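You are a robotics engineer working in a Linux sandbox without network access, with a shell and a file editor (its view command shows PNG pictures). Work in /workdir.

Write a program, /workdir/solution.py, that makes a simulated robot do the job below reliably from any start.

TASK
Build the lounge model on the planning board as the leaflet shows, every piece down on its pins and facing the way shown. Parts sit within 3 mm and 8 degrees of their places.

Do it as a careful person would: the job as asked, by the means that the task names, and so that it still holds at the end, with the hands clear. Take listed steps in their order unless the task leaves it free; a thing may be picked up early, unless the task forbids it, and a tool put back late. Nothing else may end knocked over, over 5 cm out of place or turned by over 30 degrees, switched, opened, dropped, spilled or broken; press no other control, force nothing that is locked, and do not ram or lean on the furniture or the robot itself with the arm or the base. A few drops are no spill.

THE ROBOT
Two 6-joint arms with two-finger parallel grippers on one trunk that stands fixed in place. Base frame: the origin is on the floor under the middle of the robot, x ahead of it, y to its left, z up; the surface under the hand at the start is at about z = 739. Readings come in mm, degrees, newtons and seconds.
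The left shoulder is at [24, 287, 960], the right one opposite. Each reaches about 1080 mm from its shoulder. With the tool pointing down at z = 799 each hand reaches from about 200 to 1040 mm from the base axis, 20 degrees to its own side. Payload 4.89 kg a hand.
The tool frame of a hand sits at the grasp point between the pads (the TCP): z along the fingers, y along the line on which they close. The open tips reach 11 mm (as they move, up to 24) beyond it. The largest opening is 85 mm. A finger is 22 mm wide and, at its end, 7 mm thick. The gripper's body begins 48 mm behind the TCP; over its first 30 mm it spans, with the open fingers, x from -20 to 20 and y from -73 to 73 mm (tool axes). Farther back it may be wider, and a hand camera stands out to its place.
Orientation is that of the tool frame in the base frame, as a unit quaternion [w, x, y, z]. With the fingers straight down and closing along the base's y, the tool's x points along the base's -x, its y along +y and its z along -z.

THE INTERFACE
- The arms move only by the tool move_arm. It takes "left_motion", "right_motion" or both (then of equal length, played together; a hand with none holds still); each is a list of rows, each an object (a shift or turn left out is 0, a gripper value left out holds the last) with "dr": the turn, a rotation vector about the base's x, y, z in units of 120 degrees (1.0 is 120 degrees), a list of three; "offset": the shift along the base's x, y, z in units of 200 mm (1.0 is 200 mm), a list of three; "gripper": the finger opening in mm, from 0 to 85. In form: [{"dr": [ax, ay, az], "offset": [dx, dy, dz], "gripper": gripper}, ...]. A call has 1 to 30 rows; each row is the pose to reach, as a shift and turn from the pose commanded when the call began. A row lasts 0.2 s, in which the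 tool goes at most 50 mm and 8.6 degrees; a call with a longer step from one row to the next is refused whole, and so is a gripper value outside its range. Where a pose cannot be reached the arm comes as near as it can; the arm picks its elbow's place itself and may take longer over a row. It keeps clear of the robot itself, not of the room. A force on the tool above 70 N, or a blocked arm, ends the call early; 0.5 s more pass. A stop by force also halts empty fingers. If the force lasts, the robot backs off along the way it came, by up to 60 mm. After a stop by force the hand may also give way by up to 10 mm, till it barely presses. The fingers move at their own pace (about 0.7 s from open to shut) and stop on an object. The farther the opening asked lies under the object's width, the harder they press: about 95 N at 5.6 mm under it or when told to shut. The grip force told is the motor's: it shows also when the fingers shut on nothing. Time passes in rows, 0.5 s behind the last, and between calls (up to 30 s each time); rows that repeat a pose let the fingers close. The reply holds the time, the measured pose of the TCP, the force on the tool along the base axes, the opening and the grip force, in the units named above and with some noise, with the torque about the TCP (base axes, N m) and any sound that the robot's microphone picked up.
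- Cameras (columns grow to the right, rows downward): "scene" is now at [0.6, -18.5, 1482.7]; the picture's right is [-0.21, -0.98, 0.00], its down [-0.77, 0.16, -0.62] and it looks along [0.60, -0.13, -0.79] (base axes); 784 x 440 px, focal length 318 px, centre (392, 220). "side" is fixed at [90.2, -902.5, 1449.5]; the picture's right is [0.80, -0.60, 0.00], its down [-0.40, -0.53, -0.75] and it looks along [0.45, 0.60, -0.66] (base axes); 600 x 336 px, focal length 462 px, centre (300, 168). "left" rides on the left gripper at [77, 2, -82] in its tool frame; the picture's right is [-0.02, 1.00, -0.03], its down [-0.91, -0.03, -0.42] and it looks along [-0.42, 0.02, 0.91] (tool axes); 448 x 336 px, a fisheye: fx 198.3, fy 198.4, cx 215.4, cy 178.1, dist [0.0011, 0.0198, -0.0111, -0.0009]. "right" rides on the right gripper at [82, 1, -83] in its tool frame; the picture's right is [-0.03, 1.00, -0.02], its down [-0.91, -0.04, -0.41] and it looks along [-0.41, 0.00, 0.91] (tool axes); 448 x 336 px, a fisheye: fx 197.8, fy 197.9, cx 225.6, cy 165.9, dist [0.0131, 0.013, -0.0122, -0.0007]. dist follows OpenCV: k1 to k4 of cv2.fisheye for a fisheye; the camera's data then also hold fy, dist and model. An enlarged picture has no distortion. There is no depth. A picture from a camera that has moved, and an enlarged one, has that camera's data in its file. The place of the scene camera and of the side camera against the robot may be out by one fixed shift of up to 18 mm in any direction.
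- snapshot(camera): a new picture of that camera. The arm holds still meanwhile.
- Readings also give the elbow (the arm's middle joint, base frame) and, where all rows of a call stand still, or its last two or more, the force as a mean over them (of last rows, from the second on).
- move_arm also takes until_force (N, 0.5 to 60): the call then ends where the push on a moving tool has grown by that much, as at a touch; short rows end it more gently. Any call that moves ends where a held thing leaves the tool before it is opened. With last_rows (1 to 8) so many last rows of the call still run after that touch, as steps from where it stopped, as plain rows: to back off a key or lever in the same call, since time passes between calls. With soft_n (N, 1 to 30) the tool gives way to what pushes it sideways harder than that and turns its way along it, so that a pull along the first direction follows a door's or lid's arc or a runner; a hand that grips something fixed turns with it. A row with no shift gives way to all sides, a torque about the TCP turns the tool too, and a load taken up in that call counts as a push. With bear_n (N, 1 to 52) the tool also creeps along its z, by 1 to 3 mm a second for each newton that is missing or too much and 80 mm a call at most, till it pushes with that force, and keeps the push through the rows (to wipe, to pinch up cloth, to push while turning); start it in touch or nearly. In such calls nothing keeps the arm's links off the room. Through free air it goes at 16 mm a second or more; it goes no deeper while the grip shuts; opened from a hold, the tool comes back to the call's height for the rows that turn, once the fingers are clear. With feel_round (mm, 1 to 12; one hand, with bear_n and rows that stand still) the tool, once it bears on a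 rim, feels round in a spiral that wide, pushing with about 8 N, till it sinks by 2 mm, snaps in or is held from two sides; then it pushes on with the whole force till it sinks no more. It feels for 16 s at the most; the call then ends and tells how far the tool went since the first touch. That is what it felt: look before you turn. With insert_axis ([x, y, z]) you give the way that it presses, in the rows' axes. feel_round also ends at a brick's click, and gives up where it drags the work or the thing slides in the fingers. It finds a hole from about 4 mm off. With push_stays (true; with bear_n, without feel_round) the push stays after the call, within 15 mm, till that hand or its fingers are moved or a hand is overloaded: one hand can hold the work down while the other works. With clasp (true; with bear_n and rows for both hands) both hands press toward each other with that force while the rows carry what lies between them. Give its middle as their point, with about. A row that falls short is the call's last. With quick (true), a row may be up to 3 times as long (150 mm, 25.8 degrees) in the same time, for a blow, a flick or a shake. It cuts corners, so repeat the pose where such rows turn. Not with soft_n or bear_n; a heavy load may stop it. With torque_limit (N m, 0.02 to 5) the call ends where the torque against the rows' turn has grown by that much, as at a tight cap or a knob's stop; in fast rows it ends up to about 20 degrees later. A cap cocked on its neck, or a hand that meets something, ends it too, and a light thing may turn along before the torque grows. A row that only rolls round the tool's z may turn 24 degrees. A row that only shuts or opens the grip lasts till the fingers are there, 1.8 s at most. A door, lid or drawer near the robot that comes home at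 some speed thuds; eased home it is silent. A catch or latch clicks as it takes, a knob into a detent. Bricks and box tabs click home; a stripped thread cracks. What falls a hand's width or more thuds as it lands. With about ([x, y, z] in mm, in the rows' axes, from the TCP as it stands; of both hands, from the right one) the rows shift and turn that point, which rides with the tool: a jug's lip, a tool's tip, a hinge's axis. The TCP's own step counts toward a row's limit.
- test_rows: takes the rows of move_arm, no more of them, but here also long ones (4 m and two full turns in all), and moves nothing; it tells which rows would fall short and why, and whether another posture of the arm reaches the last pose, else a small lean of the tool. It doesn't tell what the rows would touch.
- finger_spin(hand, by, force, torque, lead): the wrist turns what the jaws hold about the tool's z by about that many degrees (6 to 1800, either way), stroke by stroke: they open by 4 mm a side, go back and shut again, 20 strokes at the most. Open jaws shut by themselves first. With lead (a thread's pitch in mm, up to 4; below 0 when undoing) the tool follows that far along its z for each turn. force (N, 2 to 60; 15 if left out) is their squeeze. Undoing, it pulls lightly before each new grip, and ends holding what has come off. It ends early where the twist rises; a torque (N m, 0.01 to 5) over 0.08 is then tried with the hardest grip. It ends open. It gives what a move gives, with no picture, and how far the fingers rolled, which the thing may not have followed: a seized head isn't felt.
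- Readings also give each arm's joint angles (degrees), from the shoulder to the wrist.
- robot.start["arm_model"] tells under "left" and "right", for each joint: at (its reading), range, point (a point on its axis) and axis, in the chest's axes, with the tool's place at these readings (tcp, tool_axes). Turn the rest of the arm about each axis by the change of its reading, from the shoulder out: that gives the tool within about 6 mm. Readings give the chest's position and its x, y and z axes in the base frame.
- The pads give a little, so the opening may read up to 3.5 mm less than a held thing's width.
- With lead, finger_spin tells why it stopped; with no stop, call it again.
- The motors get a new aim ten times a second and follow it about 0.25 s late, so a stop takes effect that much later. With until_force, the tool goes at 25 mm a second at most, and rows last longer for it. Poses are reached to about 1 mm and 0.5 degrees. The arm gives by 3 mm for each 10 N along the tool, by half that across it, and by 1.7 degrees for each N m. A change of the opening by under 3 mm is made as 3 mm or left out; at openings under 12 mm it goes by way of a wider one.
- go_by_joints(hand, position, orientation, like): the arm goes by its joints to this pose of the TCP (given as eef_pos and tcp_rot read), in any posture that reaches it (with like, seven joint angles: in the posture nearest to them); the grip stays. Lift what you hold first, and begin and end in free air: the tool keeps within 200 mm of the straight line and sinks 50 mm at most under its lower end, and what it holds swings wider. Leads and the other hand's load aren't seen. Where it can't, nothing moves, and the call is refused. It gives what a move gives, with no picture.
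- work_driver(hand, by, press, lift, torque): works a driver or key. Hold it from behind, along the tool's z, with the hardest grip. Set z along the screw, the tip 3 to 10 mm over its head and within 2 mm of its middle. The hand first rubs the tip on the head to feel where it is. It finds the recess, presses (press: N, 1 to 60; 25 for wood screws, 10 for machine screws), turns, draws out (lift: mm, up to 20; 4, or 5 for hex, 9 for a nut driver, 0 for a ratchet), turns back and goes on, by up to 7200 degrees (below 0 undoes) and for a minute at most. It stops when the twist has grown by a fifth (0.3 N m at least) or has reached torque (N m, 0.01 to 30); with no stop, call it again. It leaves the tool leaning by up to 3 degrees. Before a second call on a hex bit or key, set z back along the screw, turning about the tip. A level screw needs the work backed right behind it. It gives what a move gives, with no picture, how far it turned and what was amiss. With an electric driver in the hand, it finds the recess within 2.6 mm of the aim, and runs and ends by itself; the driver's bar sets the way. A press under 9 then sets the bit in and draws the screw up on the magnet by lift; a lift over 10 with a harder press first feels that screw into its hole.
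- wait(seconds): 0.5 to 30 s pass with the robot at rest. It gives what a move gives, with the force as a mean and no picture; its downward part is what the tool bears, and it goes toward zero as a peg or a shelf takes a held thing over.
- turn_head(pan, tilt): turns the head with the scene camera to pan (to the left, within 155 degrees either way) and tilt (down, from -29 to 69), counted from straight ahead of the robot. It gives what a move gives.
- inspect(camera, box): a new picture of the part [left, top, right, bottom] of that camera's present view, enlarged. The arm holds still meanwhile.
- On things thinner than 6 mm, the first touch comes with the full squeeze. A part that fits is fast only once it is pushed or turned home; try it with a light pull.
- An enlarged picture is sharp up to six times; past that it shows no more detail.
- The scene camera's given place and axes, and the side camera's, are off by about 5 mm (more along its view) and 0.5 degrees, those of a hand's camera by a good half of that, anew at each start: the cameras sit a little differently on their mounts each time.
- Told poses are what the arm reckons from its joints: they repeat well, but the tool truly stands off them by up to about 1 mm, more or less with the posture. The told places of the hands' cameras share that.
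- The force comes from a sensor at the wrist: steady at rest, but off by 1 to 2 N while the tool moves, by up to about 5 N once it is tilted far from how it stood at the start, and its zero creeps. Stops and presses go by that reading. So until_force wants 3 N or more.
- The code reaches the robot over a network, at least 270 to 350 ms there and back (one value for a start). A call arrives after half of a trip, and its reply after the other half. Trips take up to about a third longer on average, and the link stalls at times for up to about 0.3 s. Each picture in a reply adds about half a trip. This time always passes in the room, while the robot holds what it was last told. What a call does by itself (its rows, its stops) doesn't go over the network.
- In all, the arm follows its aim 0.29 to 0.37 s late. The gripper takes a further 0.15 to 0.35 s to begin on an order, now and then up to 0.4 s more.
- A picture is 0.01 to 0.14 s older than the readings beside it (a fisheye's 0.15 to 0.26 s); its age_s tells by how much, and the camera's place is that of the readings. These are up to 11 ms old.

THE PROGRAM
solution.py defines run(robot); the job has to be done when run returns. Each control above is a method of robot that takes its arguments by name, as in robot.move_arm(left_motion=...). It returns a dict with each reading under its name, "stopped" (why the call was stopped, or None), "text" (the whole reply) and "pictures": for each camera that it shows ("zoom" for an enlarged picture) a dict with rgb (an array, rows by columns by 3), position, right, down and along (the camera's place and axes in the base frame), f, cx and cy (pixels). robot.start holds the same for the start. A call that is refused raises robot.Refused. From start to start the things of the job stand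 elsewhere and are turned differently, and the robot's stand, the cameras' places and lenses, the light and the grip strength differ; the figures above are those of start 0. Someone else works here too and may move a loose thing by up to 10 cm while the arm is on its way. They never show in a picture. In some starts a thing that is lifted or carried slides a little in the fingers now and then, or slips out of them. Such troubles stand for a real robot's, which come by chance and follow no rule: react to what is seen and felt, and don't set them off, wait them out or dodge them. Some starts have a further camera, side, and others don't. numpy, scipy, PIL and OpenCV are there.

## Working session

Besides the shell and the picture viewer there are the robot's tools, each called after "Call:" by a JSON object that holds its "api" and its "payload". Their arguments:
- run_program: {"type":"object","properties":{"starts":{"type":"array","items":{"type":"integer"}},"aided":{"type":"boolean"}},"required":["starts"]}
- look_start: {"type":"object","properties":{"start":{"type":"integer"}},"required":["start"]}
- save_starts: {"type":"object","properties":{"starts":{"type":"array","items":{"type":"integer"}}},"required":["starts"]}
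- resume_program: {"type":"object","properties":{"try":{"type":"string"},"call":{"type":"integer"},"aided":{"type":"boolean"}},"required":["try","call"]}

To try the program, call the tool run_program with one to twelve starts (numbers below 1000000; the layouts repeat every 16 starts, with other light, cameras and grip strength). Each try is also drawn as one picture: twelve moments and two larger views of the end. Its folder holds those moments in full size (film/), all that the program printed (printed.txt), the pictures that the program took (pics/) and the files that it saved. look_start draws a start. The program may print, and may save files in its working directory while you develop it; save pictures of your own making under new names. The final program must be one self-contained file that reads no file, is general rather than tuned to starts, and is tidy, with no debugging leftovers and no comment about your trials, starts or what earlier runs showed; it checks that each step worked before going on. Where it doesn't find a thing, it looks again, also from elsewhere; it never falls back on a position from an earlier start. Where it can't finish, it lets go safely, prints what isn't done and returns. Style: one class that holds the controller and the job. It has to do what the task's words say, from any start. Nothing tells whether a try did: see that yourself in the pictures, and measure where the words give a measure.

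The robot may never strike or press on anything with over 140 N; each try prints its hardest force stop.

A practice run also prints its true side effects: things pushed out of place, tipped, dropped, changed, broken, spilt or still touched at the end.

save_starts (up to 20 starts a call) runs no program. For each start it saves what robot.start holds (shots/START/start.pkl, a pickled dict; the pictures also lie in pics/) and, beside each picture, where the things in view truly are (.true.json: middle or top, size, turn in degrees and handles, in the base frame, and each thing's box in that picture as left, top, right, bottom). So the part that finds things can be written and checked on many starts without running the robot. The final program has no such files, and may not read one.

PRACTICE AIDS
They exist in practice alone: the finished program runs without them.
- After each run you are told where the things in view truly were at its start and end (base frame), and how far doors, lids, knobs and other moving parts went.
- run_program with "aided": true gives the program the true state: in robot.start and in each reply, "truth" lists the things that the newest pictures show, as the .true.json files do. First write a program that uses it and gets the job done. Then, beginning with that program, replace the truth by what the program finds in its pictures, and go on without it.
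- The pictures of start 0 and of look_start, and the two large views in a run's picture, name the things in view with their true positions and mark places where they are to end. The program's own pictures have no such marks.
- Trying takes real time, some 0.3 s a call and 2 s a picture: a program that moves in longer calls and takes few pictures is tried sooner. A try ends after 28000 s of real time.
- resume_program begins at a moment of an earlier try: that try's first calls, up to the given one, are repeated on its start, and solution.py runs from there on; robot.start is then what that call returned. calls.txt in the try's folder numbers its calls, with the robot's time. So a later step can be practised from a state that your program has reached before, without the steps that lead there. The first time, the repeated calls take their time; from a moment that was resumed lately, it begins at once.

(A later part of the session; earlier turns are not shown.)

Call:
{"api": "run_program", "payload": {"starts": [210,211,212,213,214,215,216,217,218,219,222,223]}}

```text
start 210: the program ran to its end; ended at 997 s after 407 calls; force stops 0; side effects: none; picture: runs/022_start210/film.png
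truly, at the start (base frame, mm): planning board middle [710.0, 52.0, 747.0], turned -79.0 degrees; model seat middle [450.0, 165.0, 746.0], turned -166.0 degrees; model backrest middle [421.0, -218.0, 743.0], turned 125.0 degrees; model seat middle [729.0, 300.0, 746.0], turned -13.0 degrees; model corner backrest middle [880.0, -281.0, 743.0], turned -147.0 degrees; model backrest middle [508.0, -87.0, 743.0], turned 2.0 degrees; model seat middle [700.0, 453.0, 746.0], turned 39.0 degrees; model backrest middle [538.0, 288.0, 743.0], turned 84.0 degrees; model table top middle [488.0, 514.0, 735.0], turned -45.0 degrees; model seat middle [499.0, 400.0, 746.0], turned -25.0 degrees; model backrest middle [769.0, -200.0, 743.0], turned -94.0 degrees; model corner seat middle [635.0, 345.0, 746.0], turned -30.0 degrees; model lamp stand middle [794.0, -136.0, 768.0], turned -121.0 degrees; model armrest middle [481.0, 36.0, 749.0], turned -98.0 degrees; model armrest middle [815.0, -297.0, 749.0], turned -115.0 degrees; model table frame middle [669.0, -350.0, 745.0], turned -88.0 degrees
truly, at the end (base frame, mm): planning board middle [710.0, 52.0, 747.0], turned -79.0 degrees; model seat middle [782.0, 86.0, 765.0], turned -80.0 degrees; model backrest middle [711.0, 191.0, 786.0], turned -169.0 degrees; model seat middle [715.0, 175.0, 765.0], turned 11.0 degrees; model corner backrest middle [765.0, 185.0, 786.0], turned -80.0 degrees; model backrest middle [790.0, 139.0, 786.0], turned -80.0 degrees; model seat middle [773.0, 136.0, 765.0], turned -79.0 degrees; model backrest middle [799.0, 89.0, 786.0], turned 100.0 degrees; model table top middle [696.0, 83.0, 777.0], turned -79.0 degrees; model seat middle [666.0, 166.0, 765.0], turned 11.0 degrees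; model backrest middle [663.0, 182.0, 786.0], turned 11.0 degrees; model corner seat middle [764.0, 184.0, 765.0], turned -80.0 degrees; model lamp stand middle [592.0, 153.0, 788.0], turned -147.0 degrees; model armrest middle [789.0, 54.0, 768.0], turned -170.0 degrees; model armrest middle [633.0, 160.0, 768.0], turned -79.0 degrees; model table frame middle [696.0, 83.0, 764.0], turned 101.0 degrees
The lounge is built.

start 211: the program ran to its end; ended at 977 s after 414 calls; force stops 0; side effects: none; picture: runs/022_start211/film.png
truly, at the start (base frame, mm): planning board middle [509.0, -134.0, 751.0], turned -2.0 degrees; model seat middle [677.0, 22.0, 749.0], turned -84.0 degrees; model backrest middle [715.0, 189.0, 747.0], turned -142.0 degrees; model seat middle [608.0, 322.0, 749.0], turned -15.0 degrees; model corner backrest middle [923.0, -368.0, 747.0], turned -108.0 degrees; model backrest middle [686.0, -282.0, 747.0], turned 14.0 degrees; model seat middle [679.0, -532.0, 749.0], turned -24.0 degrees; model backrest middle [523.0, -581.0, 747.0], turned -127.0 degrees; model table top middle [765.0, 319.0, 739.0], turned 8.0 degrees; model seat middle [640.0, 107.0, 749.0], turned -168.0 degrees; model backrest middle [638.0, -375.0, 747.0], turned 111.0 degrees; model corner seat middle [817.0, -51.0, 749.0], turned 124.0 degrees; model lamp stand middle [758.0, -32.0, 771.0], turned -7.0 degrees; model armrest middle [745.0, -373.0, 753.0], turned -121.0 degrees; model armrest middle [759.0, -183.0, 753.0], turned -166.0 degrees; model table frame middle [396.0, 220.0, 748.0], turned 0.0 degrees
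truly, at the end (base frame, mm): planning board middle [509.0, -134.0, 751.0], turned -2.0 degrees; model seat middle [492.0, -58.0, 768.0], turned -2.0 degrees; model backrest middle [444.0, -40.0, 789.0], turned 178.0 degrees; model seat middle [392.0, -151.0, 768.0], turned 88.0 degrees; model corner backrest middle [396.0, -54.0, 789.0], turned -2.0 degrees; model backrest middle [492.0, -42.0, 789.0], turned -2.0 degrees; model seat middle [444.0, -57.0, 768.0], turned -2.0 degrees; model backrest middle [375.0, -151.0, 789.0], turned -92.0 degrees; model table top middle [476.0, -140.0, 780.0], turned -1.0 degrees; model seat middle [393.0, -102.0, 768.0], turned 88.0 degrees; model backrest middle [377.0, -102.0, 789.0], turned -92.0 degrees; model corner seat middle [396.0, -54.0, 768.0], turned -2.0 degrees; model lamp stand middle [388.0, -224.0, 790.0], turned -10.0 degrees; model armrest middle [390.0, -183.0, 771.0], turned 178.0 degrees; model armrest middle [524.0, -60.0, 771.0], turned -92.0 degrees; model table frame middle [476.0, -140.0, 767.0], turned -2.0 degrees
The lounge is built.

start 212: the program ran to its end; ended at 1140 s after 482 calls; force stops 0; side effects: none; picture: runs/022_start212/film.png
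truly, at the start (base frame, mm): planning board middle [696.0, 39.0, 747.0], turned -165.0 degrees; model seat middle [860.0, 501.0, 746.0], turned 111.0 degrees; model backrest middle [595.0, -143.0, 743.0], turned 36.0 degrees; model seat middle [769.0, -200.0, 746.0], turned -106.0 degrees; model corner backrest middle [657.0, 292.0, 743.0], turned -111.0 degrees; model backrest middle [503.0, -131.0, 743.0], turned 171.0 degrees; model seat middle [853.0, 247.0, 746.0], turned 58.0 degrees; model backrest middle [963.0, -340.0, 743.0], turned -11.0 degrees; model table top middle [786.0, 302.0, 736.0], turned -123.0 degrees; model seat middle [700.0, 374.0, 746.0], turned 81.0 degrees; model backrest middle [608.0, -222.0, 743.0], turned 98.0 degrees; model corner seat middle [668.0, 527.0, 746.0], turned 91.0 degrees; model lamp stand middle [796.0, -125.0, 768.0], turned -55.0 degrees; model armrest middle [686.0, -368.0, 749.0], turned -173.0 degrees; model armrest middle [700.0, -132.0, 749.0], turned 49.0 degrees; model table frame middle [586.0, 380.0, 745.0], turned 85.0 degrees
truly, at the end (base frame, mm): planning board middle [695.0, 39.0, 747.0], turned -164.0 degrees; model seat middle [781.0, -14.0, 764.0], turned -165.0 degrees; model backrest middle [739.0, -43.0, 785.0], turned 16.0 degrees; model seat middle [814.0, 45.0, 764.0], turned -74.0 degrees; model corner backrest middle [827.0, -1.0, 785.0], turned -165.0 degrees; model backrest middle [785.0, -30.0, 785.0], turned -164.0 degrees; model seat middle [802.0, 91.0, 764.0], turned -75.0 degrees; model backrest middle [818.0, 95.0, 785.0], turned 106.0 degrees; model table top middle [724.0, 55.0, 776.0], turned -164.0 degrees; model seat middle [735.0, -27.0, 764.0], turned -164.0 degrees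; model backrest middle [830.0, 49.0, 785.0], turned 105.0 degrees; model corner seat middle [828.0, -1.0, 764.0], turned -165.0 degrees; model lamp stand middle [782.0, 161.0, 786.0], turned -41.0 degrees; model armrest middle [704.0, -36.0, 768.0], turned -74.0 degrees; model armrest middle [793.0, 121.0, 768.0], turned 16.0 degrees; model table frame middle [724.0, 55.0, 763.0], turned 16.0 degrees
Setback: the seat slipped out of the fingers.
Setback: the table frame does not go down on its pins.
The lounge is built.

start 213: the program ran to its end; ended at 1082 s after 419 calls; force stops 0; side effects: none; picture: runs/022_start213/film.png
truly, at the start (base frame, mm): planning board middle [639.0, -145.0, 753.0], turned -91.0 degrees; model seat middle [488.0, 207.0, 751.0], turned -150.0 degrees; model backrest middle [412.0, -125.0, 748.0], turned -76.0 degrees; model seat middle [650.0, 189.0, 751.0], turned 24.0 degrees; model corner backrest middle [401.0, -303.0, 748.0], turned 116.0 degrees; model backrest middle [920.0, -390.0, 748.0], turned -14.0 degrees; model seat middle [819.0, 199.0, 751.0], turned 102.0 degrees; model backrest middle [533.0, -510.0, 748.0], turned -65.0 degrees; model table top middle [672.0, 394.0, 740.0], turned -123.0 degrees; model seat middle [412.0, 97.0, 751.0], turned -25.0 degrees; model backrest middle [798.0, -171.0, 748.0], turned -93.0 degrees; model corner seat middle [721.0, 62.0, 751.0], turned 89.0 degrees; model lamp stand middle [492.0, -374.0, 777.0], turned 145.0 degrees; model armrest middle [679.0, -624.0, 755.0], turned 131.0 degrees; model armrest middle [709.0, -478.0, 755.0], turned -49.0 degrees; model table frame middle [470.0, 329.0, 750.0], turned -89.0 degrees
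truly, at the end (base frame, mm): planning board middle [639.0, -145.0, 753.0], turned -91.0 degrees; model seat middle [616.0, -12.0, 773.0], turned -1.0 degrees; model backrest middle [744.0, -68.0, 796.0], turned -91.0 degrees; model seat middle [725.0, -123.0, 773.0], turned -91.0 degrees; model corner backrest middle [727.0, -13.0, 796.0], turned -92.0 degrees; model backrest middle [617.0, 6.0, 796.0], turned -1.0 degrees; model seat middle [671.0, -13.0, 773.0], turned 0.0 degrees; model backrest middle [743.0, -124.0, 796.0], turned 89.0 degrees; model table top middle [631.0, -109.0, 786.0], turned -92.0 degrees; model seat middle [725.0, -68.0, 773.0], turned -91.0 degrees; model backrest middle [671.0, 6.0, 796.0], turned -1.0 degrees; model corner seat middle [727.0, -13.0, 773.0], turned -91.0 degrees; model lamp stand middle [533.0, -10.0, 798.0], turned -162.0 degrees; model armrest middle [724.0, -161.0, 777.0], turned 179.0 degrees; model armrest middle [579.0, -11.0, 777.0], turned 89.0 degrees; model table frame middle [631.0, -108.0, 772.0], turned -91.0 degrees
Setback: the pouffe does not seem to sit in its place.
The lounge is built.

start 214: the program ran to its end; ended at 1279 s after 488 calls; force stops 0; side effects: none; picture: runs/022_start214/film.png
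truly, at the start (base frame, mm): planning board middle [625.0, -59.0, 766.0], turned -93.0 degrees; model seat middle [667.0, -490.0, 765.0], turned 70.0 degrees; model backrest middle [433.0, -471.0, 761.0], turned 8.0 degrees; model seat middle [596.0, 225.0, 765.0], turned 149.0 degrees; model corner backrest middle [564.0, -429.0, 761.0], turned 122.0 degrees; model backrest middle [390.0, 229.0, 761.0], turned -120.0 degrees; model seat middle [739.0, 181.0, 765.0], turned 106.0 degrees; model backrest middle [544.0, -535.0, 761.0], turned 130.0 degrees; model table top middle [479.0, 336.0, 753.0], turned 151.0 degrees; model seat middle [742.0, 304.0, 765.0], turned 87.0 degrees; model backrest middle [399.0, 0.0, 761.0], turned 111.0 degrees; model corner seat middle [615.0, 447.0, 765.0], turned -103.0 degrees; model lamp stand middle [424.0, -151.0, 790.0], turned 3.0 degrees; model armrest middle [725.0, -613.0, 768.0], turned -164.0 degrees; model armrest middle [557.0, -370.0, 768.0], turned 68.0 degrees; model table frame middle [304.0, 321.0, 764.0], turned -67.0 degrees
truly, at the end (base frame, mm): planning board middle [625.0, -59.0, 766.0], turned -93.0 degrees; model seat middle [713.0, -40.0, 786.0], turned -93.0 degrees; model backrest middle [732.0, -42.0, 810.0], turned 87.0 degrees; model seat middle [716.0, 16.0, 786.0], turned -93.0 degrees; model corner backrest middle [718.0, 71.0, 810.0], turned -93.0 degrees; model backrest middle [665.0, 93.0, 810.0], turned 177.0 degrees; model seat middle [608.0, 77.0, 786.0], turned -3.0 degrees; model backrest middle [609.0, 97.0, 810.0], turned 177.0 degrees; model table top middle [618.0, -20.0, 800.0], turned 87.0 degrees; model seat middle [663.0, 75.0, 786.0], turned -3.0 degrees; model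 backrest middle [735.0, 15.0, 810.0], turned 87.0 degrees; model corner seat middle [718.0, 71.0, 786.0], turned -93.0 degrees; model lamp stand middle [523.0, 82.0, 812.0], turned 18.0 degrees; model armrest middle [711.0, -77.0, 790.0], turned 177.0 degrees; model armrest middle [570.0, 79.0, 790.0], turned 87.0 degrees; model table frame middle [618.0, -21.0, 785.0], turned -93.0 degrees
Setback: the seat slipped out of the fingers.
Setback: the table top slipped out of the fingers.
Setback: the table top slipped out of the fingers.
The lounge is built.

start 215: the program ran to its end; ended at 1028 s after 423 calls; force stops 0; side effects: none; picture: runs/022_start215/film.png
truly, at the start (base frame, mm): planning board middle [600.0, -57.0, 761.0], turned 159.0 degrees; model seat middle [956.0, 387.0, 760.0], turned 80.0 degrees; model backrest middle [620.0, -279.0, 756.0], turned -171.0 degrees; model seat middle [626.0, 336.0, 760.0], turned 78.0 degrees; model corner backrest middle [793.0, -481.0, 756.0], turned -8.0 degrees; model backrest middle [497.0, -393.0, 756.0], turned 123.0 degrees; model seat middle [808.0, 159.0, 760.0], turned -151.0 degrees; model backrest middle [421.0, -319.0, 756.0], turned 8.0 degrees; model table top middle [749.0, 459.0, 749.0], turned -162.0 degrees; model seat middle [734.0, 344.0, 760.0], turned 63.0 degrees; model backrest middle [623.0, 204.0, 756.0], turned 111.0 degrees; model corner seat middle [450.0, -476.0, 760.0], turned 151.0 degrees; model lamp stand middle [864.0, -411.0, 784.0], turned -122.0 degrees; model armrest middle [846.0, -100.0, 763.0], turned 72.0 degrees; model armrest middle [545.0, -329.0, 763.0], turned 87.0 degrees; model table frame middle [750.0, -323.0, 758.0], turned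 128.0 degrees
truly, at the end (base frame, mm): planning board middle [600.0, -57.0, 761.0], turned 159.0 degrees; model seat middle [593.0, -143.0, 780.0], turned 159.0 degrees; model backrest middle [637.0, -178.0, 803.0], turned 160.0 degrees; model seat middle [730.0, -80.0, 780.0], turned -110.0 degrees; model corner backrest middle [692.0, -180.0, 803.0], turned 160.0 degrees; model backrest middle [728.0, -137.0, 803.0], turned -110.0 degrees; model seat middle [643.0, -161.0, 780.0], turned 160.0 degrees; model backrest middle [586.0, -159.0, 803.0], turned -21.0 degrees; model table top middle [638.0, -62.0, 793.0], turned 160.0 degrees; model seat middle [711.0, -131.0, 780.0], turned -111.0 degrees; model backrest middle [747.0, -87.0, 803.0], turned 70.0 degrees; model corner seat middle [692.0, -180.0, 780.0], turned 160.0 degrees; model lamp stand middle [757.0, -5.0, 805.0], turned -105.0 degrees; model armrest middle [742.0, -47.0, 784.0], turned -21.0 degrees; model armrest middle [559.0, -130.0, 784.0], turned -111.0 degrees; model table frame middle [637.0, -62.0, 779.0], turned 160.0 degrees
Setback: the sideboard slipped out of the fingers.
Setback: the lamp shade does not seem to sit in its place.
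The lounge is built.

start 216: the program ran to its end; ended at 1301 s after 478 calls; force stops 0; side effects: none; picture: runs/022_start216/film.png
truly, at the start (base frame, mm): planning board middle [854.0, -41.0, 760.0], turned -83.0 degrees; model seat middle [861.0, 393.0, 759.0], turned -92.0 degrees; model backrest middle [972.0, -234.0, 756.0], turned 51.0 degrees; model seat middle [1041.0, -291.0, 759.0], turned 24.0 degrees; model corner backrest middle [720.0, 230.0, 756.0], turned 167.0 degrees; model backrest middle [891.0, 285.0, 756.0], turned -76.0 degrees; model seat middle [668.0, 146.0, 759.0], turned 13.0 degrees; model backrest middle [650.0, -146.0, 756.0], turned -109.0 degrees; model table top middle [620.0, 377.0, 749.0], turned 83.0 degrees; model seat middle [1010.0, 350.0, 759.0], turned 168.0 degrees; model backrest middle [1039.0, -366.0, 756.0], turned -155.0 degrees; model corner seat middle [581.0, -31.0, 759.0], turned -6.0 degrees; model lamp stand middle [793.0, -323.0, 782.0], turned 141.0 degrees; model armrest middle [826.0, -281.0, 762.0], turned -175.0 degrees; model armrest middle [721.0, -355.0, 762.0], turned -88.0 degrees; model table frame middle [573.0, 58.0, 758.0], turned 9.0 degrees
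truly, at the end (base frame, mm): planning board middle [854.0, -41.0, 760.0], turned -83.0 degrees; model seat middle [929.0, -10.0, 778.0], turned -83.0 degrees; model backrest middle [815.0, 94.0, 800.0], turned 7.0 degrees; model seat middle [818.0, 77.0, 778.0], turned 7.0 degrees; model corner backrest middle [918.0, 89.0, 800.0], turned -84.0 degrees; model backrest middle [946.0, -8.0, 800.0], turned -83.0 degrees; model seat middle [923.0, 39.0, 778.0], turned -83.0 degrees; model backrest middle [940.0, 41.0, 800.0], turned -84.0 degrees; model table top middle [842.0, -8.0, 790.0], turned 97.0 degrees; model seat middle [868.0, 83.0, 778.0], turned 6.0 degrees; model backrest middle [865.0, 100.0, 800.0], turned -173.0 degrees; model corner seat middle [917.0, 89.0, 778.0], turned -84.0 degrees; model lamp stand middle [743.0, 68.0, 801.0], turned 95.0 degrees; model armrest middle [933.0, -43.0, 782.0], turned -174.0 degrees; model armrest middle [785.0, 73.0, 782.0], turned 97.0 degrees; model table frame middle [842.0, -8.0, 777.0], turned -83.0 degrees
Setback: the seat is not where it was.
Setback: the corner backrest slipped out of the fingers.
The lounge is built.

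start 217: the program ran to its end; ended at 900 s after 378 calls; force stops 0; side effects: none; picture: runs/022_start217/film.png
truly, at the start (base frame, mm): planning board middle [703.0, -96.0, 756.0], turned -94.0 degrees; model seat middle [514.0, 207.0, 754.0], turned -10.0 degrees; model backrest middle [853.0, -407.0, 751.0], turned 100.0 degrees; model seat middle [518.0, 386.0, 754.0], turned 167.0 degrees; model corner backrest middle [579.0, 193.0, 751.0], turned 171.0 degrees; model backrest middle [598.0, -358.0, 751.0], turned -64.0 degrees; model seat middle [896.0, 222.0, 754.0], turned 129.0 degrees; model backrest middle [348.0, -207.0, 751.0], turned -161.0 degrees; model table top middle [644.0, 399.0, 743.0], turned -107.0 degrees; model seat middle [650.0, 250.0, 754.0], turned -159.0 degrees; model backrest middle [667.0, 129.0, 751.0], turned -75.0 degrees; model corner seat middle [386.0, -137.0, 754.0], turned -120.0 degrees; model lamp stand middle [608.0, -582.0, 778.0], turned -71.0 degrees; model armrest middle [453.0, -292.0, 758.0], turned 127.0 degrees; model armrest middle [461.0, -153.0, 758.0], turned 83.0 degrees; model table frame middle [542.0, -416.0, 753.0], turned 93.0 degrees
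truly, at the end (base frame, mm): planning board middle [702.0, -96.0, 756.0], turned -94.0 degrees; model seat middle [785.0, -79.0, 774.0], turned -94.0 degrees; model backrest middle [741.0, 47.0, 797.0], turned -4.0 degrees; model seat middle [740.0, 29.0, 774.0], turned -4.0 degrees; model corner backrest middle [793.0, 25.0, 797.0], turned -94.0 degrees; model backrest middle [803.0, -80.0, 797.0], turned 86.0 degrees; model seat middle [687.0, 33.0, 774.0], turned -2.0 degrees; model backrest middle [807.0, -28.0, 797.0], turned -94.0 degrees; model table top middle [697.0, -59.0, 787.0], turned -94.0 degrees; model seat middle [789.0, -27.0, 774.0], turned -94.0 degrees; model backrest middle [688.0, 51.0, 797.0], turned -4.0 degrees; model corner seat middle [792.0, 25.0, 774.0], turned -94.0 degrees; model lamp stand middle [608.0, 38.0, 798.0], turned -4.0 degrees; model armrest middle [783.0, -114.0, 778.0], turned 176.0 degrees; model armrest middle [653.0, 35.0, 778.0], turned 86.0 degrees; model table frame middle [697.0, -60.0, 773.0], turned -94.0 degrees
The lounge is built.

start 218: the program ran to its end; ended at 1048 s after 434 calls; force stops 0; side effects: none; picture: runs/022_start218/film.png
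truly, at the start (base frame, mm): planning board middle [726.0, -141.0, 748.0], turned -87.0 degrees; model seat middle [834.0, -454.0, 747.0], turned 152.0 degrees; model backrest middle [465.0, -540.0, 744.0], turned -56.0 degrees; model seat middle [498.0, 166.0, 747.0], turned -99.0 degrees; model corner backrest middle [874.0, 104.0, 744.0], turned 75.0 degrees; model backrest middle [614.0, -596.0, 744.0], turned -108.0 degrees; model seat middle [945.0, 189.0, 747.0], turned 55.0 degrees; model backrest middle [836.0, -606.0, 744.0], turned -48.0 degrees; model table top middle [640.0, 105.0, 737.0], turned 97.0 degrees; model seat middle [811.0, 180.0, 747.0], turned -34.0 degrees; model backrest middle [756.0, -645.0, 744.0], turned -77.0 degrees; model corner seat middle [684.0, 320.0, 747.0], turned -60.0 degrees; model lamp stand middle [400.0, -410.0, 770.0], turned 112.0 degrees; model armrest middle [790.0, 99.0, 750.0], turned -101.0 degrees; model armrest middle [483.0, -222.0, 750.0], turned -8.0 degrees; model table frame middle [524.0, -69.0, 746.0], turned -10.0 degrees
truly, at the end (base frame, mm): planning board middle [726.0, -141.0, 748.0], turned -87.0 degrees; model seat middle [802.0, -115.0, 767.0], turned -87.0 degrees; model backrest middle [695.0, -3.0, 788.0], turned 3.0 degrees; model seat middle [747.0, -18.0, 767.0], turned 3.0 degrees; model corner backrest middle [797.0, -15.0, 788.0], turned -87.0 degrees; model backrest middle [745.0, -1.0, 788.0], turned 3.0 degrees; model seat middle [696.0, -20.0, 767.0], turned 3.0 degrees; model backrest middle [817.0, -64.0, 788.0], turned 93.0 degrees; model table top middle [715.0, -107.0, 779.0], turned 93.0 degrees; model seat middle [800.0, -65.0, 767.0], turned -87.0 degrees;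 model backrest middle [819.0, -115.0, 788.0], turned 93.0 degrees; model corner seat middle [797.0, -15.0, 767.0], turned -87.0 degrees; model lamp stand middle [620.0, -24.0, 790.0], turned 152.0 degrees; model armrest middle [662.0, -22.0, 770.0], turned -87.0 degrees; model armrest middle [804.0, -149.0, 770.0], turned 3.0 degrees; model table frame middle [716.0, -108.0, 766.0], turned -87.0 degrees
Setback: the seat is not where it was.
Setback: the lamp shade seems to have turned in the fingers.
The lounge is built.

start 219: the program ran to its end; ended at 1071 s after 429 calls; force stops 0; side effects: none; picture: runs/022_start219/film.png
truly, at the start (base frame, mm): planning board middle [763.0, -78.0, 760.0], turned -83.0 degrees; model seat middle [748.0, 193.0, 758.0], turned -107.0 degrees; model backrest middle [814.0, -345.0, 755.0], turned -114.0 degrees; model seat middle [440.0, 207.0, 758.0], turned -133.0 degrees; model corner backrest middle [770.0, 387.0, 755.0], turned -117.0 degrees; model backrest middle [528.0, -208.0, 755.0], turned -48.0 degrees; model seat middle [583.0, 411.0, 758.0], turned 163.0 degrees; model backrest middle [547.0, -9.0, 755.0], turned 45.0 degrees; model table top middle [520.0, 291.0, 747.0], turned -15.0 degrees; model seat middle [644.0, -451.0, 758.0], turned 63.0 degrees; model backrest middle [920.0, -318.0, 755.0], turned -63.0 degrees; model corner seat middle [849.0, 171.0, 758.0], turned 104.0 degrees; model lamp stand middle [469.0, -311.0, 783.0], turned -150.0 degrees; model armrest middle [748.0, -454.0, 762.0], turned 112.0 degrees; model armrest middle [825.0, -483.0, 762.0], turned 11.0 degrees; model table frame middle [537.0, -490.0, 757.0], turned 140.0 degrees
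truly, at the end (base frame, mm): planning board middle [763.0, -78.0, 760.0], turned -83.0 degrees; model seat middle [776.0, 56.0, 779.0], turned 8.0 degrees; model backrest middle [719.0, 68.0, 802.0], turned -173.0 degrees; model seat middle [837.0, 10.0, 779.0], turned -82.0 degrees; model corner backrest middle [831.0, 63.0, 802.0], turned -83.0 degrees; model backrest middle [855.0, 12.0, 802.0], turned -83.0 degrees; model seat middle [722.0, 50.0, 779.0], turned 7.0 degrees; model backrest middle [861.0, -42.0, 802.0], turned 97.0 degrees; model table top middle [749.0, -42.0, 792.0], turned -83.0 degrees; model seat middle [843.0, -44.0, 779.0], turned -83.0 degrees; model backrest middle [773.0, 74.0, 802.0], turned 7.0 degrees; model corner seat middle [830.0, 63.0, 779.0], turned -83.0 degrees; model lamp stand middle [641.0, 40.0, 804.0], turned -125.0 degrees; model armrest middle [686.0, 45.0, 783.0], turned -83.0 degrees; model armrest middle [848.0, -80.0, 783.0], turned 7.0 degrees; model table frame middle [750.0, -42.0, 778.0], turned -83.0 degrees
Setback: the corner backrest is not where it was.
The lounge is built.

start 222: the program ran to its end; ended at 997 s after 408 calls; force stops 0; side effects: none; picture: runs/022_start222/film.png
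truly, at the start (base frame, mm): planning board middle [824.0, -123.0, 757.0], turned -105.0 degrees; model seat middle [672.0, 294.0, 755.0], turned 109.0 degrees; model backrest middle [738.0, -466.0, 752.0], turned 64.0 degrees; model seat middle [809.0, -362.0, 755.0], turned 148.0 degrees; model corner backrest middle [946.0, 61.0, 752.0], turned -48.0 degrees; model backrest middle [728.0, -343.0, 752.0], turned 69.0 degrees; model seat middle [797.0, 292.0, 755.0], turned 102.0 degrees; model backrest middle [858.0, 372.0, 752.0], turned -136.0 degrees; model table top middle [812.0, 188.0, 744.0], turned -28.0 degrees; model seat middle [669.0, 34.0, 755.0], turned -155.0 degrees; model backrest middle [916.0, -540.0, 752.0], turned 170.0 degrees; model corner seat middle [844.0, -473.0, 755.0], turned 76.0 degrees; model lamp stand middle [572.0, -358.0, 779.0], turned 62.0 degrees; model armrest middle [616.0, -171.0, 759.0], turned -55.0 degrees; model armrest middle [552.0, -512.0, 759.0], turned -89.0 degrees; model table frame middle [613.0, -399.0, 754.0], turned 170.0 degrees
truly, at the end (base frame, mm): planning board middle [824.0, -123.0, 757.0], turned -105.0 degrees; model seat middle [834.0, 4.0, 775.0], turned -16.0 degrees; model backrest middle [838.0, 21.0, 797.0], turned -15.0 degrees; model seat middle [908.0, -122.0, 775.0], turned -105.0 degrees; model corner backrest middle [933.0, -21.0, 797.0], turned -105.0 degrees; model backrest middle [924.0, -127.0, 797.0], turned 75.0 degrees; model seat middle [883.0, -9.0, 775.0], turned -14.0 degrees; model backrest middle [887.0, 8.0, 797.0], turned 165.0 degrees; model table top middle [824.0, -88.0, 788.0], turned 75.0 degrees; model seat middle [921.0, -73.0, 775.0], turned -105.0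 degrees; model backrest middle [938.0, -77.0, 797.0], turned -105.0 degrees; model corner seat middle [933.0, -22.0, 775.0], turned -105.0 degrees; model lamp stand middle [758.0, 24.0, 799.0], turned 84.0 degrees; model armrest middle [800.0, 13.0, 779.0], turned 76.0 degrees; model armrest middle [899.0, -156.0, 779.0], turned -14.0 degrees; model table frame middle [825.0, -88.0, 774.0], turned -105.0 degrees
The lounge is built.

start 223: the program ran to its end; ended at 1085 s after 420 calls; force stops 0; side effects: none; picture: runs/022_start223/film.png
truly, at the start (base frame, mm): planning board middle [773.0, -63.0, 754.0], turned -91.0 degrees; model seat middle [666.0, 394.0, 753.0], turned -142.0 degrees; model backrest middle [597.0, -484.0, 750.0], turned -136.0 degrees; model seat middle [557.0, 278.0, 753.0], turned 144.0 degrees; model corner backrest middle [714.0, 146.0, 750.0], turned -169.0 degrees; model backrest middle [664.0, -471.0, 750.0], turned -24.0 degrees; model seat middle [756.0, 230.0, 753.0], turned 174.0 degrees; model backrest middle [553.0, -532.0, 750.0], turned -112.0 degrees; model table top middle [886.0, 269.0, 743.0], turned -13.0 degrees; model seat middle [653.0, 265.0, 753.0], turned 60.0 degrees; model backrest middle [833.0, -344.0, 750.0], turned 33.0 degrees; model corner seat middle [472.0, 96.0, 753.0], turned -100.0 degrees; model lamp stand middle [885.0, -615.0, 775.0], turned -127.0 degrees; model armrest middle [898.0, 409.0, 756.0], turned -120.0 degrees; model armrest middle [713.0, -353.0, 756.0], turned 119.0 degrees; model table frame middle [528.0, -238.0, 752.0], turned -127.0 degrees
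truly, at the end (base frame, mm): planning board middle [773.0, -63.0, 754.0], turned -91.0 degrees; model seat middle [801.0, 53.0, 771.0], turned -1.0 degrees; model backrest middle [802.0, 69.0, 792.0], turned 179.0 degrees; model seat middle [848.0, -44.0, 771.0], turned -91.0 degrees; model corner backrest middle [850.0, 52.0, 792.0], turned -91.0 degrees; model backrest middle [865.0, 4.0, 792.0], turned 90.0 degrees; model seat middle [753.0, 54.0, 771.0], turned -1.0 degrees; model backrest middle [754.0, 70.0, 792.0], turned -1.0 degrees; model table top middle [766.0, -30.0, 783.0], turned -91.0 degrees; model seat middle [849.0, 4.0, 771.0], turned -91.0 degrees; model backrest middle [865.0, -44.0, 792.0], turned 89.0 degrees; model corner seat middle [849.0, 52.0, 771.0], turned -91.0 degrees; model lamp stand middle [680.0, 55.0, 793.0], turned -75.0 degrees; model armrest middle [721.0, 54.0, 775.0], turned 89.0 degrees; model armrest middle [848.0, -76.0, 775.0], turned 179.0 degrees; model table frame middle [766.0, -30.0, 770.0], turned -91.0 degrees
Setback: the backrest is not where it was.
The lounge is built.
```

```bash
cd /workdir/dev; export OMP_NUM_THREADS=1 OPENBLAS_NUM_THREADS=1; python3 verify.py 022 '210 710 52 747 -79.5' '211 509 -134 751 -2' '212 695 39 747 -164.4' '213 639 -145 753 -91' '214 625 -59 766 -93' '215 600 -57 761 159.4' '216 854 -41 760 -83' '217 702 -96 756 -94' '218 726 -141 748 -87' '219 763 -78 760 -83' '222 824 -123 757 -105' '223 773 -63 754 -91'; cmp ../solution.py ../runs/022_start210/solution.py && echo same file
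```

```text
210 0.99 ouffe xy0.1 z+0.4 t3 y0 | board xy0.7 z-1.4 t2 y-0 q0.66/flip0.50 | chair xy0.4 z-0.5 t2 y-1 q0.77/flip0.51 | shade xy1.3 z+0.6 t1 y0
211 0.93 ouffe xy0.3 z+0.3 t4 y-0 | board xy0.6 z-0.7 t1 y-1 q0.67/flip0.55 | chair xy0.6 z-1.0 t2 y0 q0.75/flip0.55 | shade xy0.9 z+0.4 t1 y-0
212 0.94 ouffe xy0.3 z+0.0 t12 y1 | board xy0.4 z-0.7 t2 y-0 q0.67/flip0.45 | chair xy0.2 z+0.0 t0 y-0 q0.71/flip0.49 | shade xy1.4 z+0.3 t1 y0
213 1.07 ouffe xy0.9 z+1.0 t7 y-0 | board xy1.0 z-1.8 t1 y0 q0.62/flip0.33 | chair xy0.4 z-0.2 t1 y-1 q0.74/flip0.48 | shade xy0.7 z+0.3 t1 y-0
214 1.07 ouffe xy0.5 z+0.4 t2 y-0 | board xy1.4 z-1.9 t2 y-0 q0.66/flip0.49 | chair xy0.1 z-0.4 t0 y-0 q0.72/flip0.46 | shade xy1.1 z+0.6 t1 y0
215 1.03 ouffe xy0.1 z+0.4 t3 y-0 | board xy0.6 z-1.1 t1 y0 q0.63/flip0.47 | chair xy0.3 z-0.2 t1 y-0 q0.70/flip0.44 | shade xy2.3 z-0.1 t1 y0
216 0.97 ouffe xy1.1 z+0.6 t7 y-0 | board xy0.7 z-1.0 t3 y0 q0.69/flip0.56 | chair xy0.6 z+0.2 t0 y-0 q0.76/flip0.49 | shade xy1.3 z+0.6 t1 y0
217 1.04 ouffe xy0.3 z+0.6 t10 y-0 | board xy0.5 z-0.2 t3 y-0 q0.62/flip0.32 | chair xy0.3 z+0.0 t0 y-0 q0.72/flip0.48 | shade xy1.2 z+0.3 t0 y-0
218 0.99 ouffe xy0.7 z+0.6 t3 y-0 | board xy0.6 z-0.4 t2 y0 q0.60/flip0.32 | chair xy0.6 z+0.1 t0 y-0 q0.73/flip0.47 | shade xy1.0 z+0.3 t1 y-0
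219 1.06 ouffe xy0.3 z+0.4 t6 y-0 | board xy0.5 z-1.0 t3 y0 q0.66/flip0.47 | chair xy0.3 z-0.1 t0 y-0 q0.76/flip0.49 | shade xy1.0 z+0.4 t0 y-0
222 0.99 ouffe xy0.4 z+0.6 t11 y-0 | board xy0.6 z-1.2 t2 y0 q0.64/flip0.34 | chair xy0.4 z+0.0 t1 y-1 q0.77/flip0.49 | shade xy1.2 z+0.4 t1 y-0
223 0.92 ouffe xy0.4 z+0.0 t9 y-0 | board xy0.6 z-0.6 t2 y0 q0.64/flip0.35 | chair xy0.5 z-0.2 t1 y-0 q0.76/flip0.49 | shade xy1.2 z+0.2 t1 y-0
same file
```

View /workdir/pics/a.png

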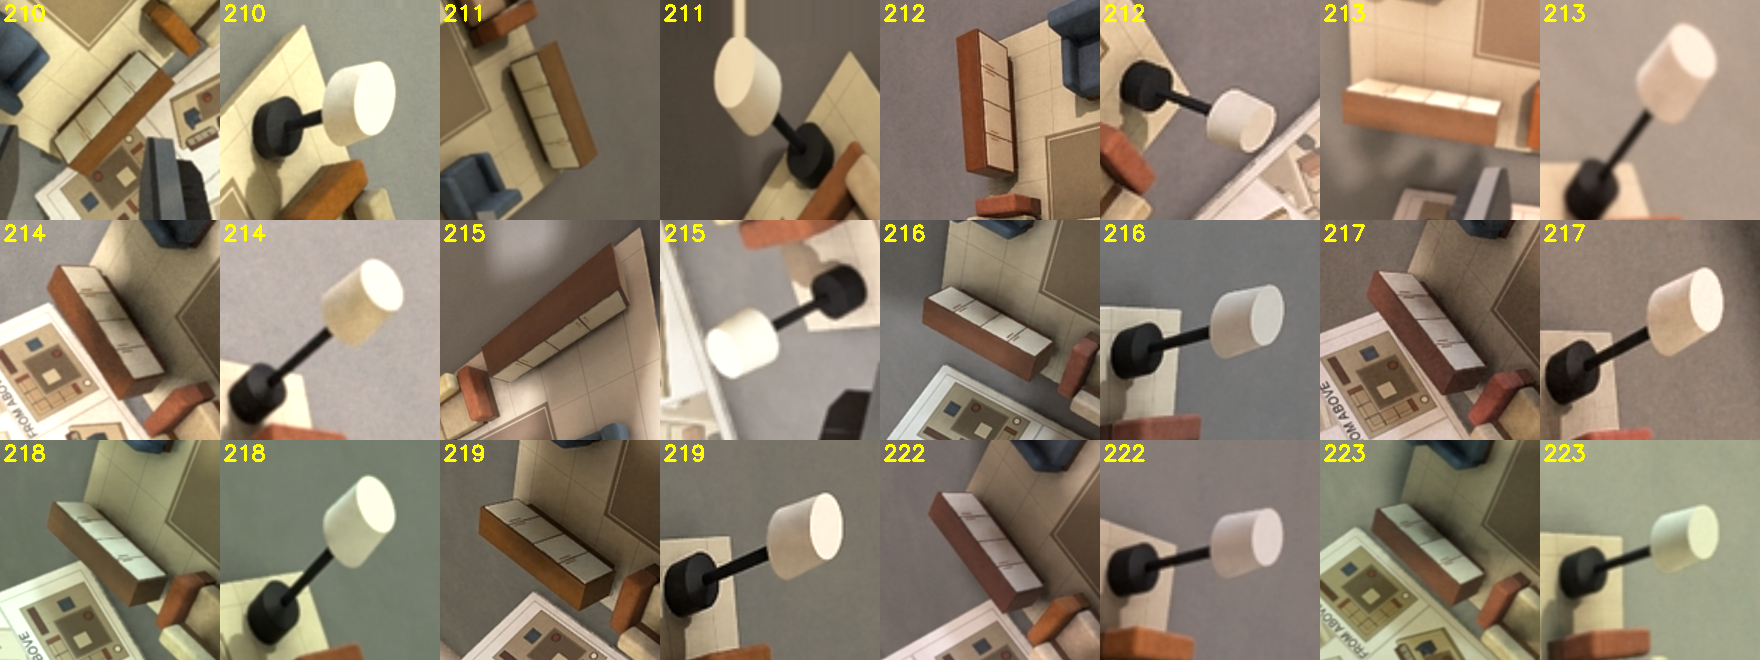

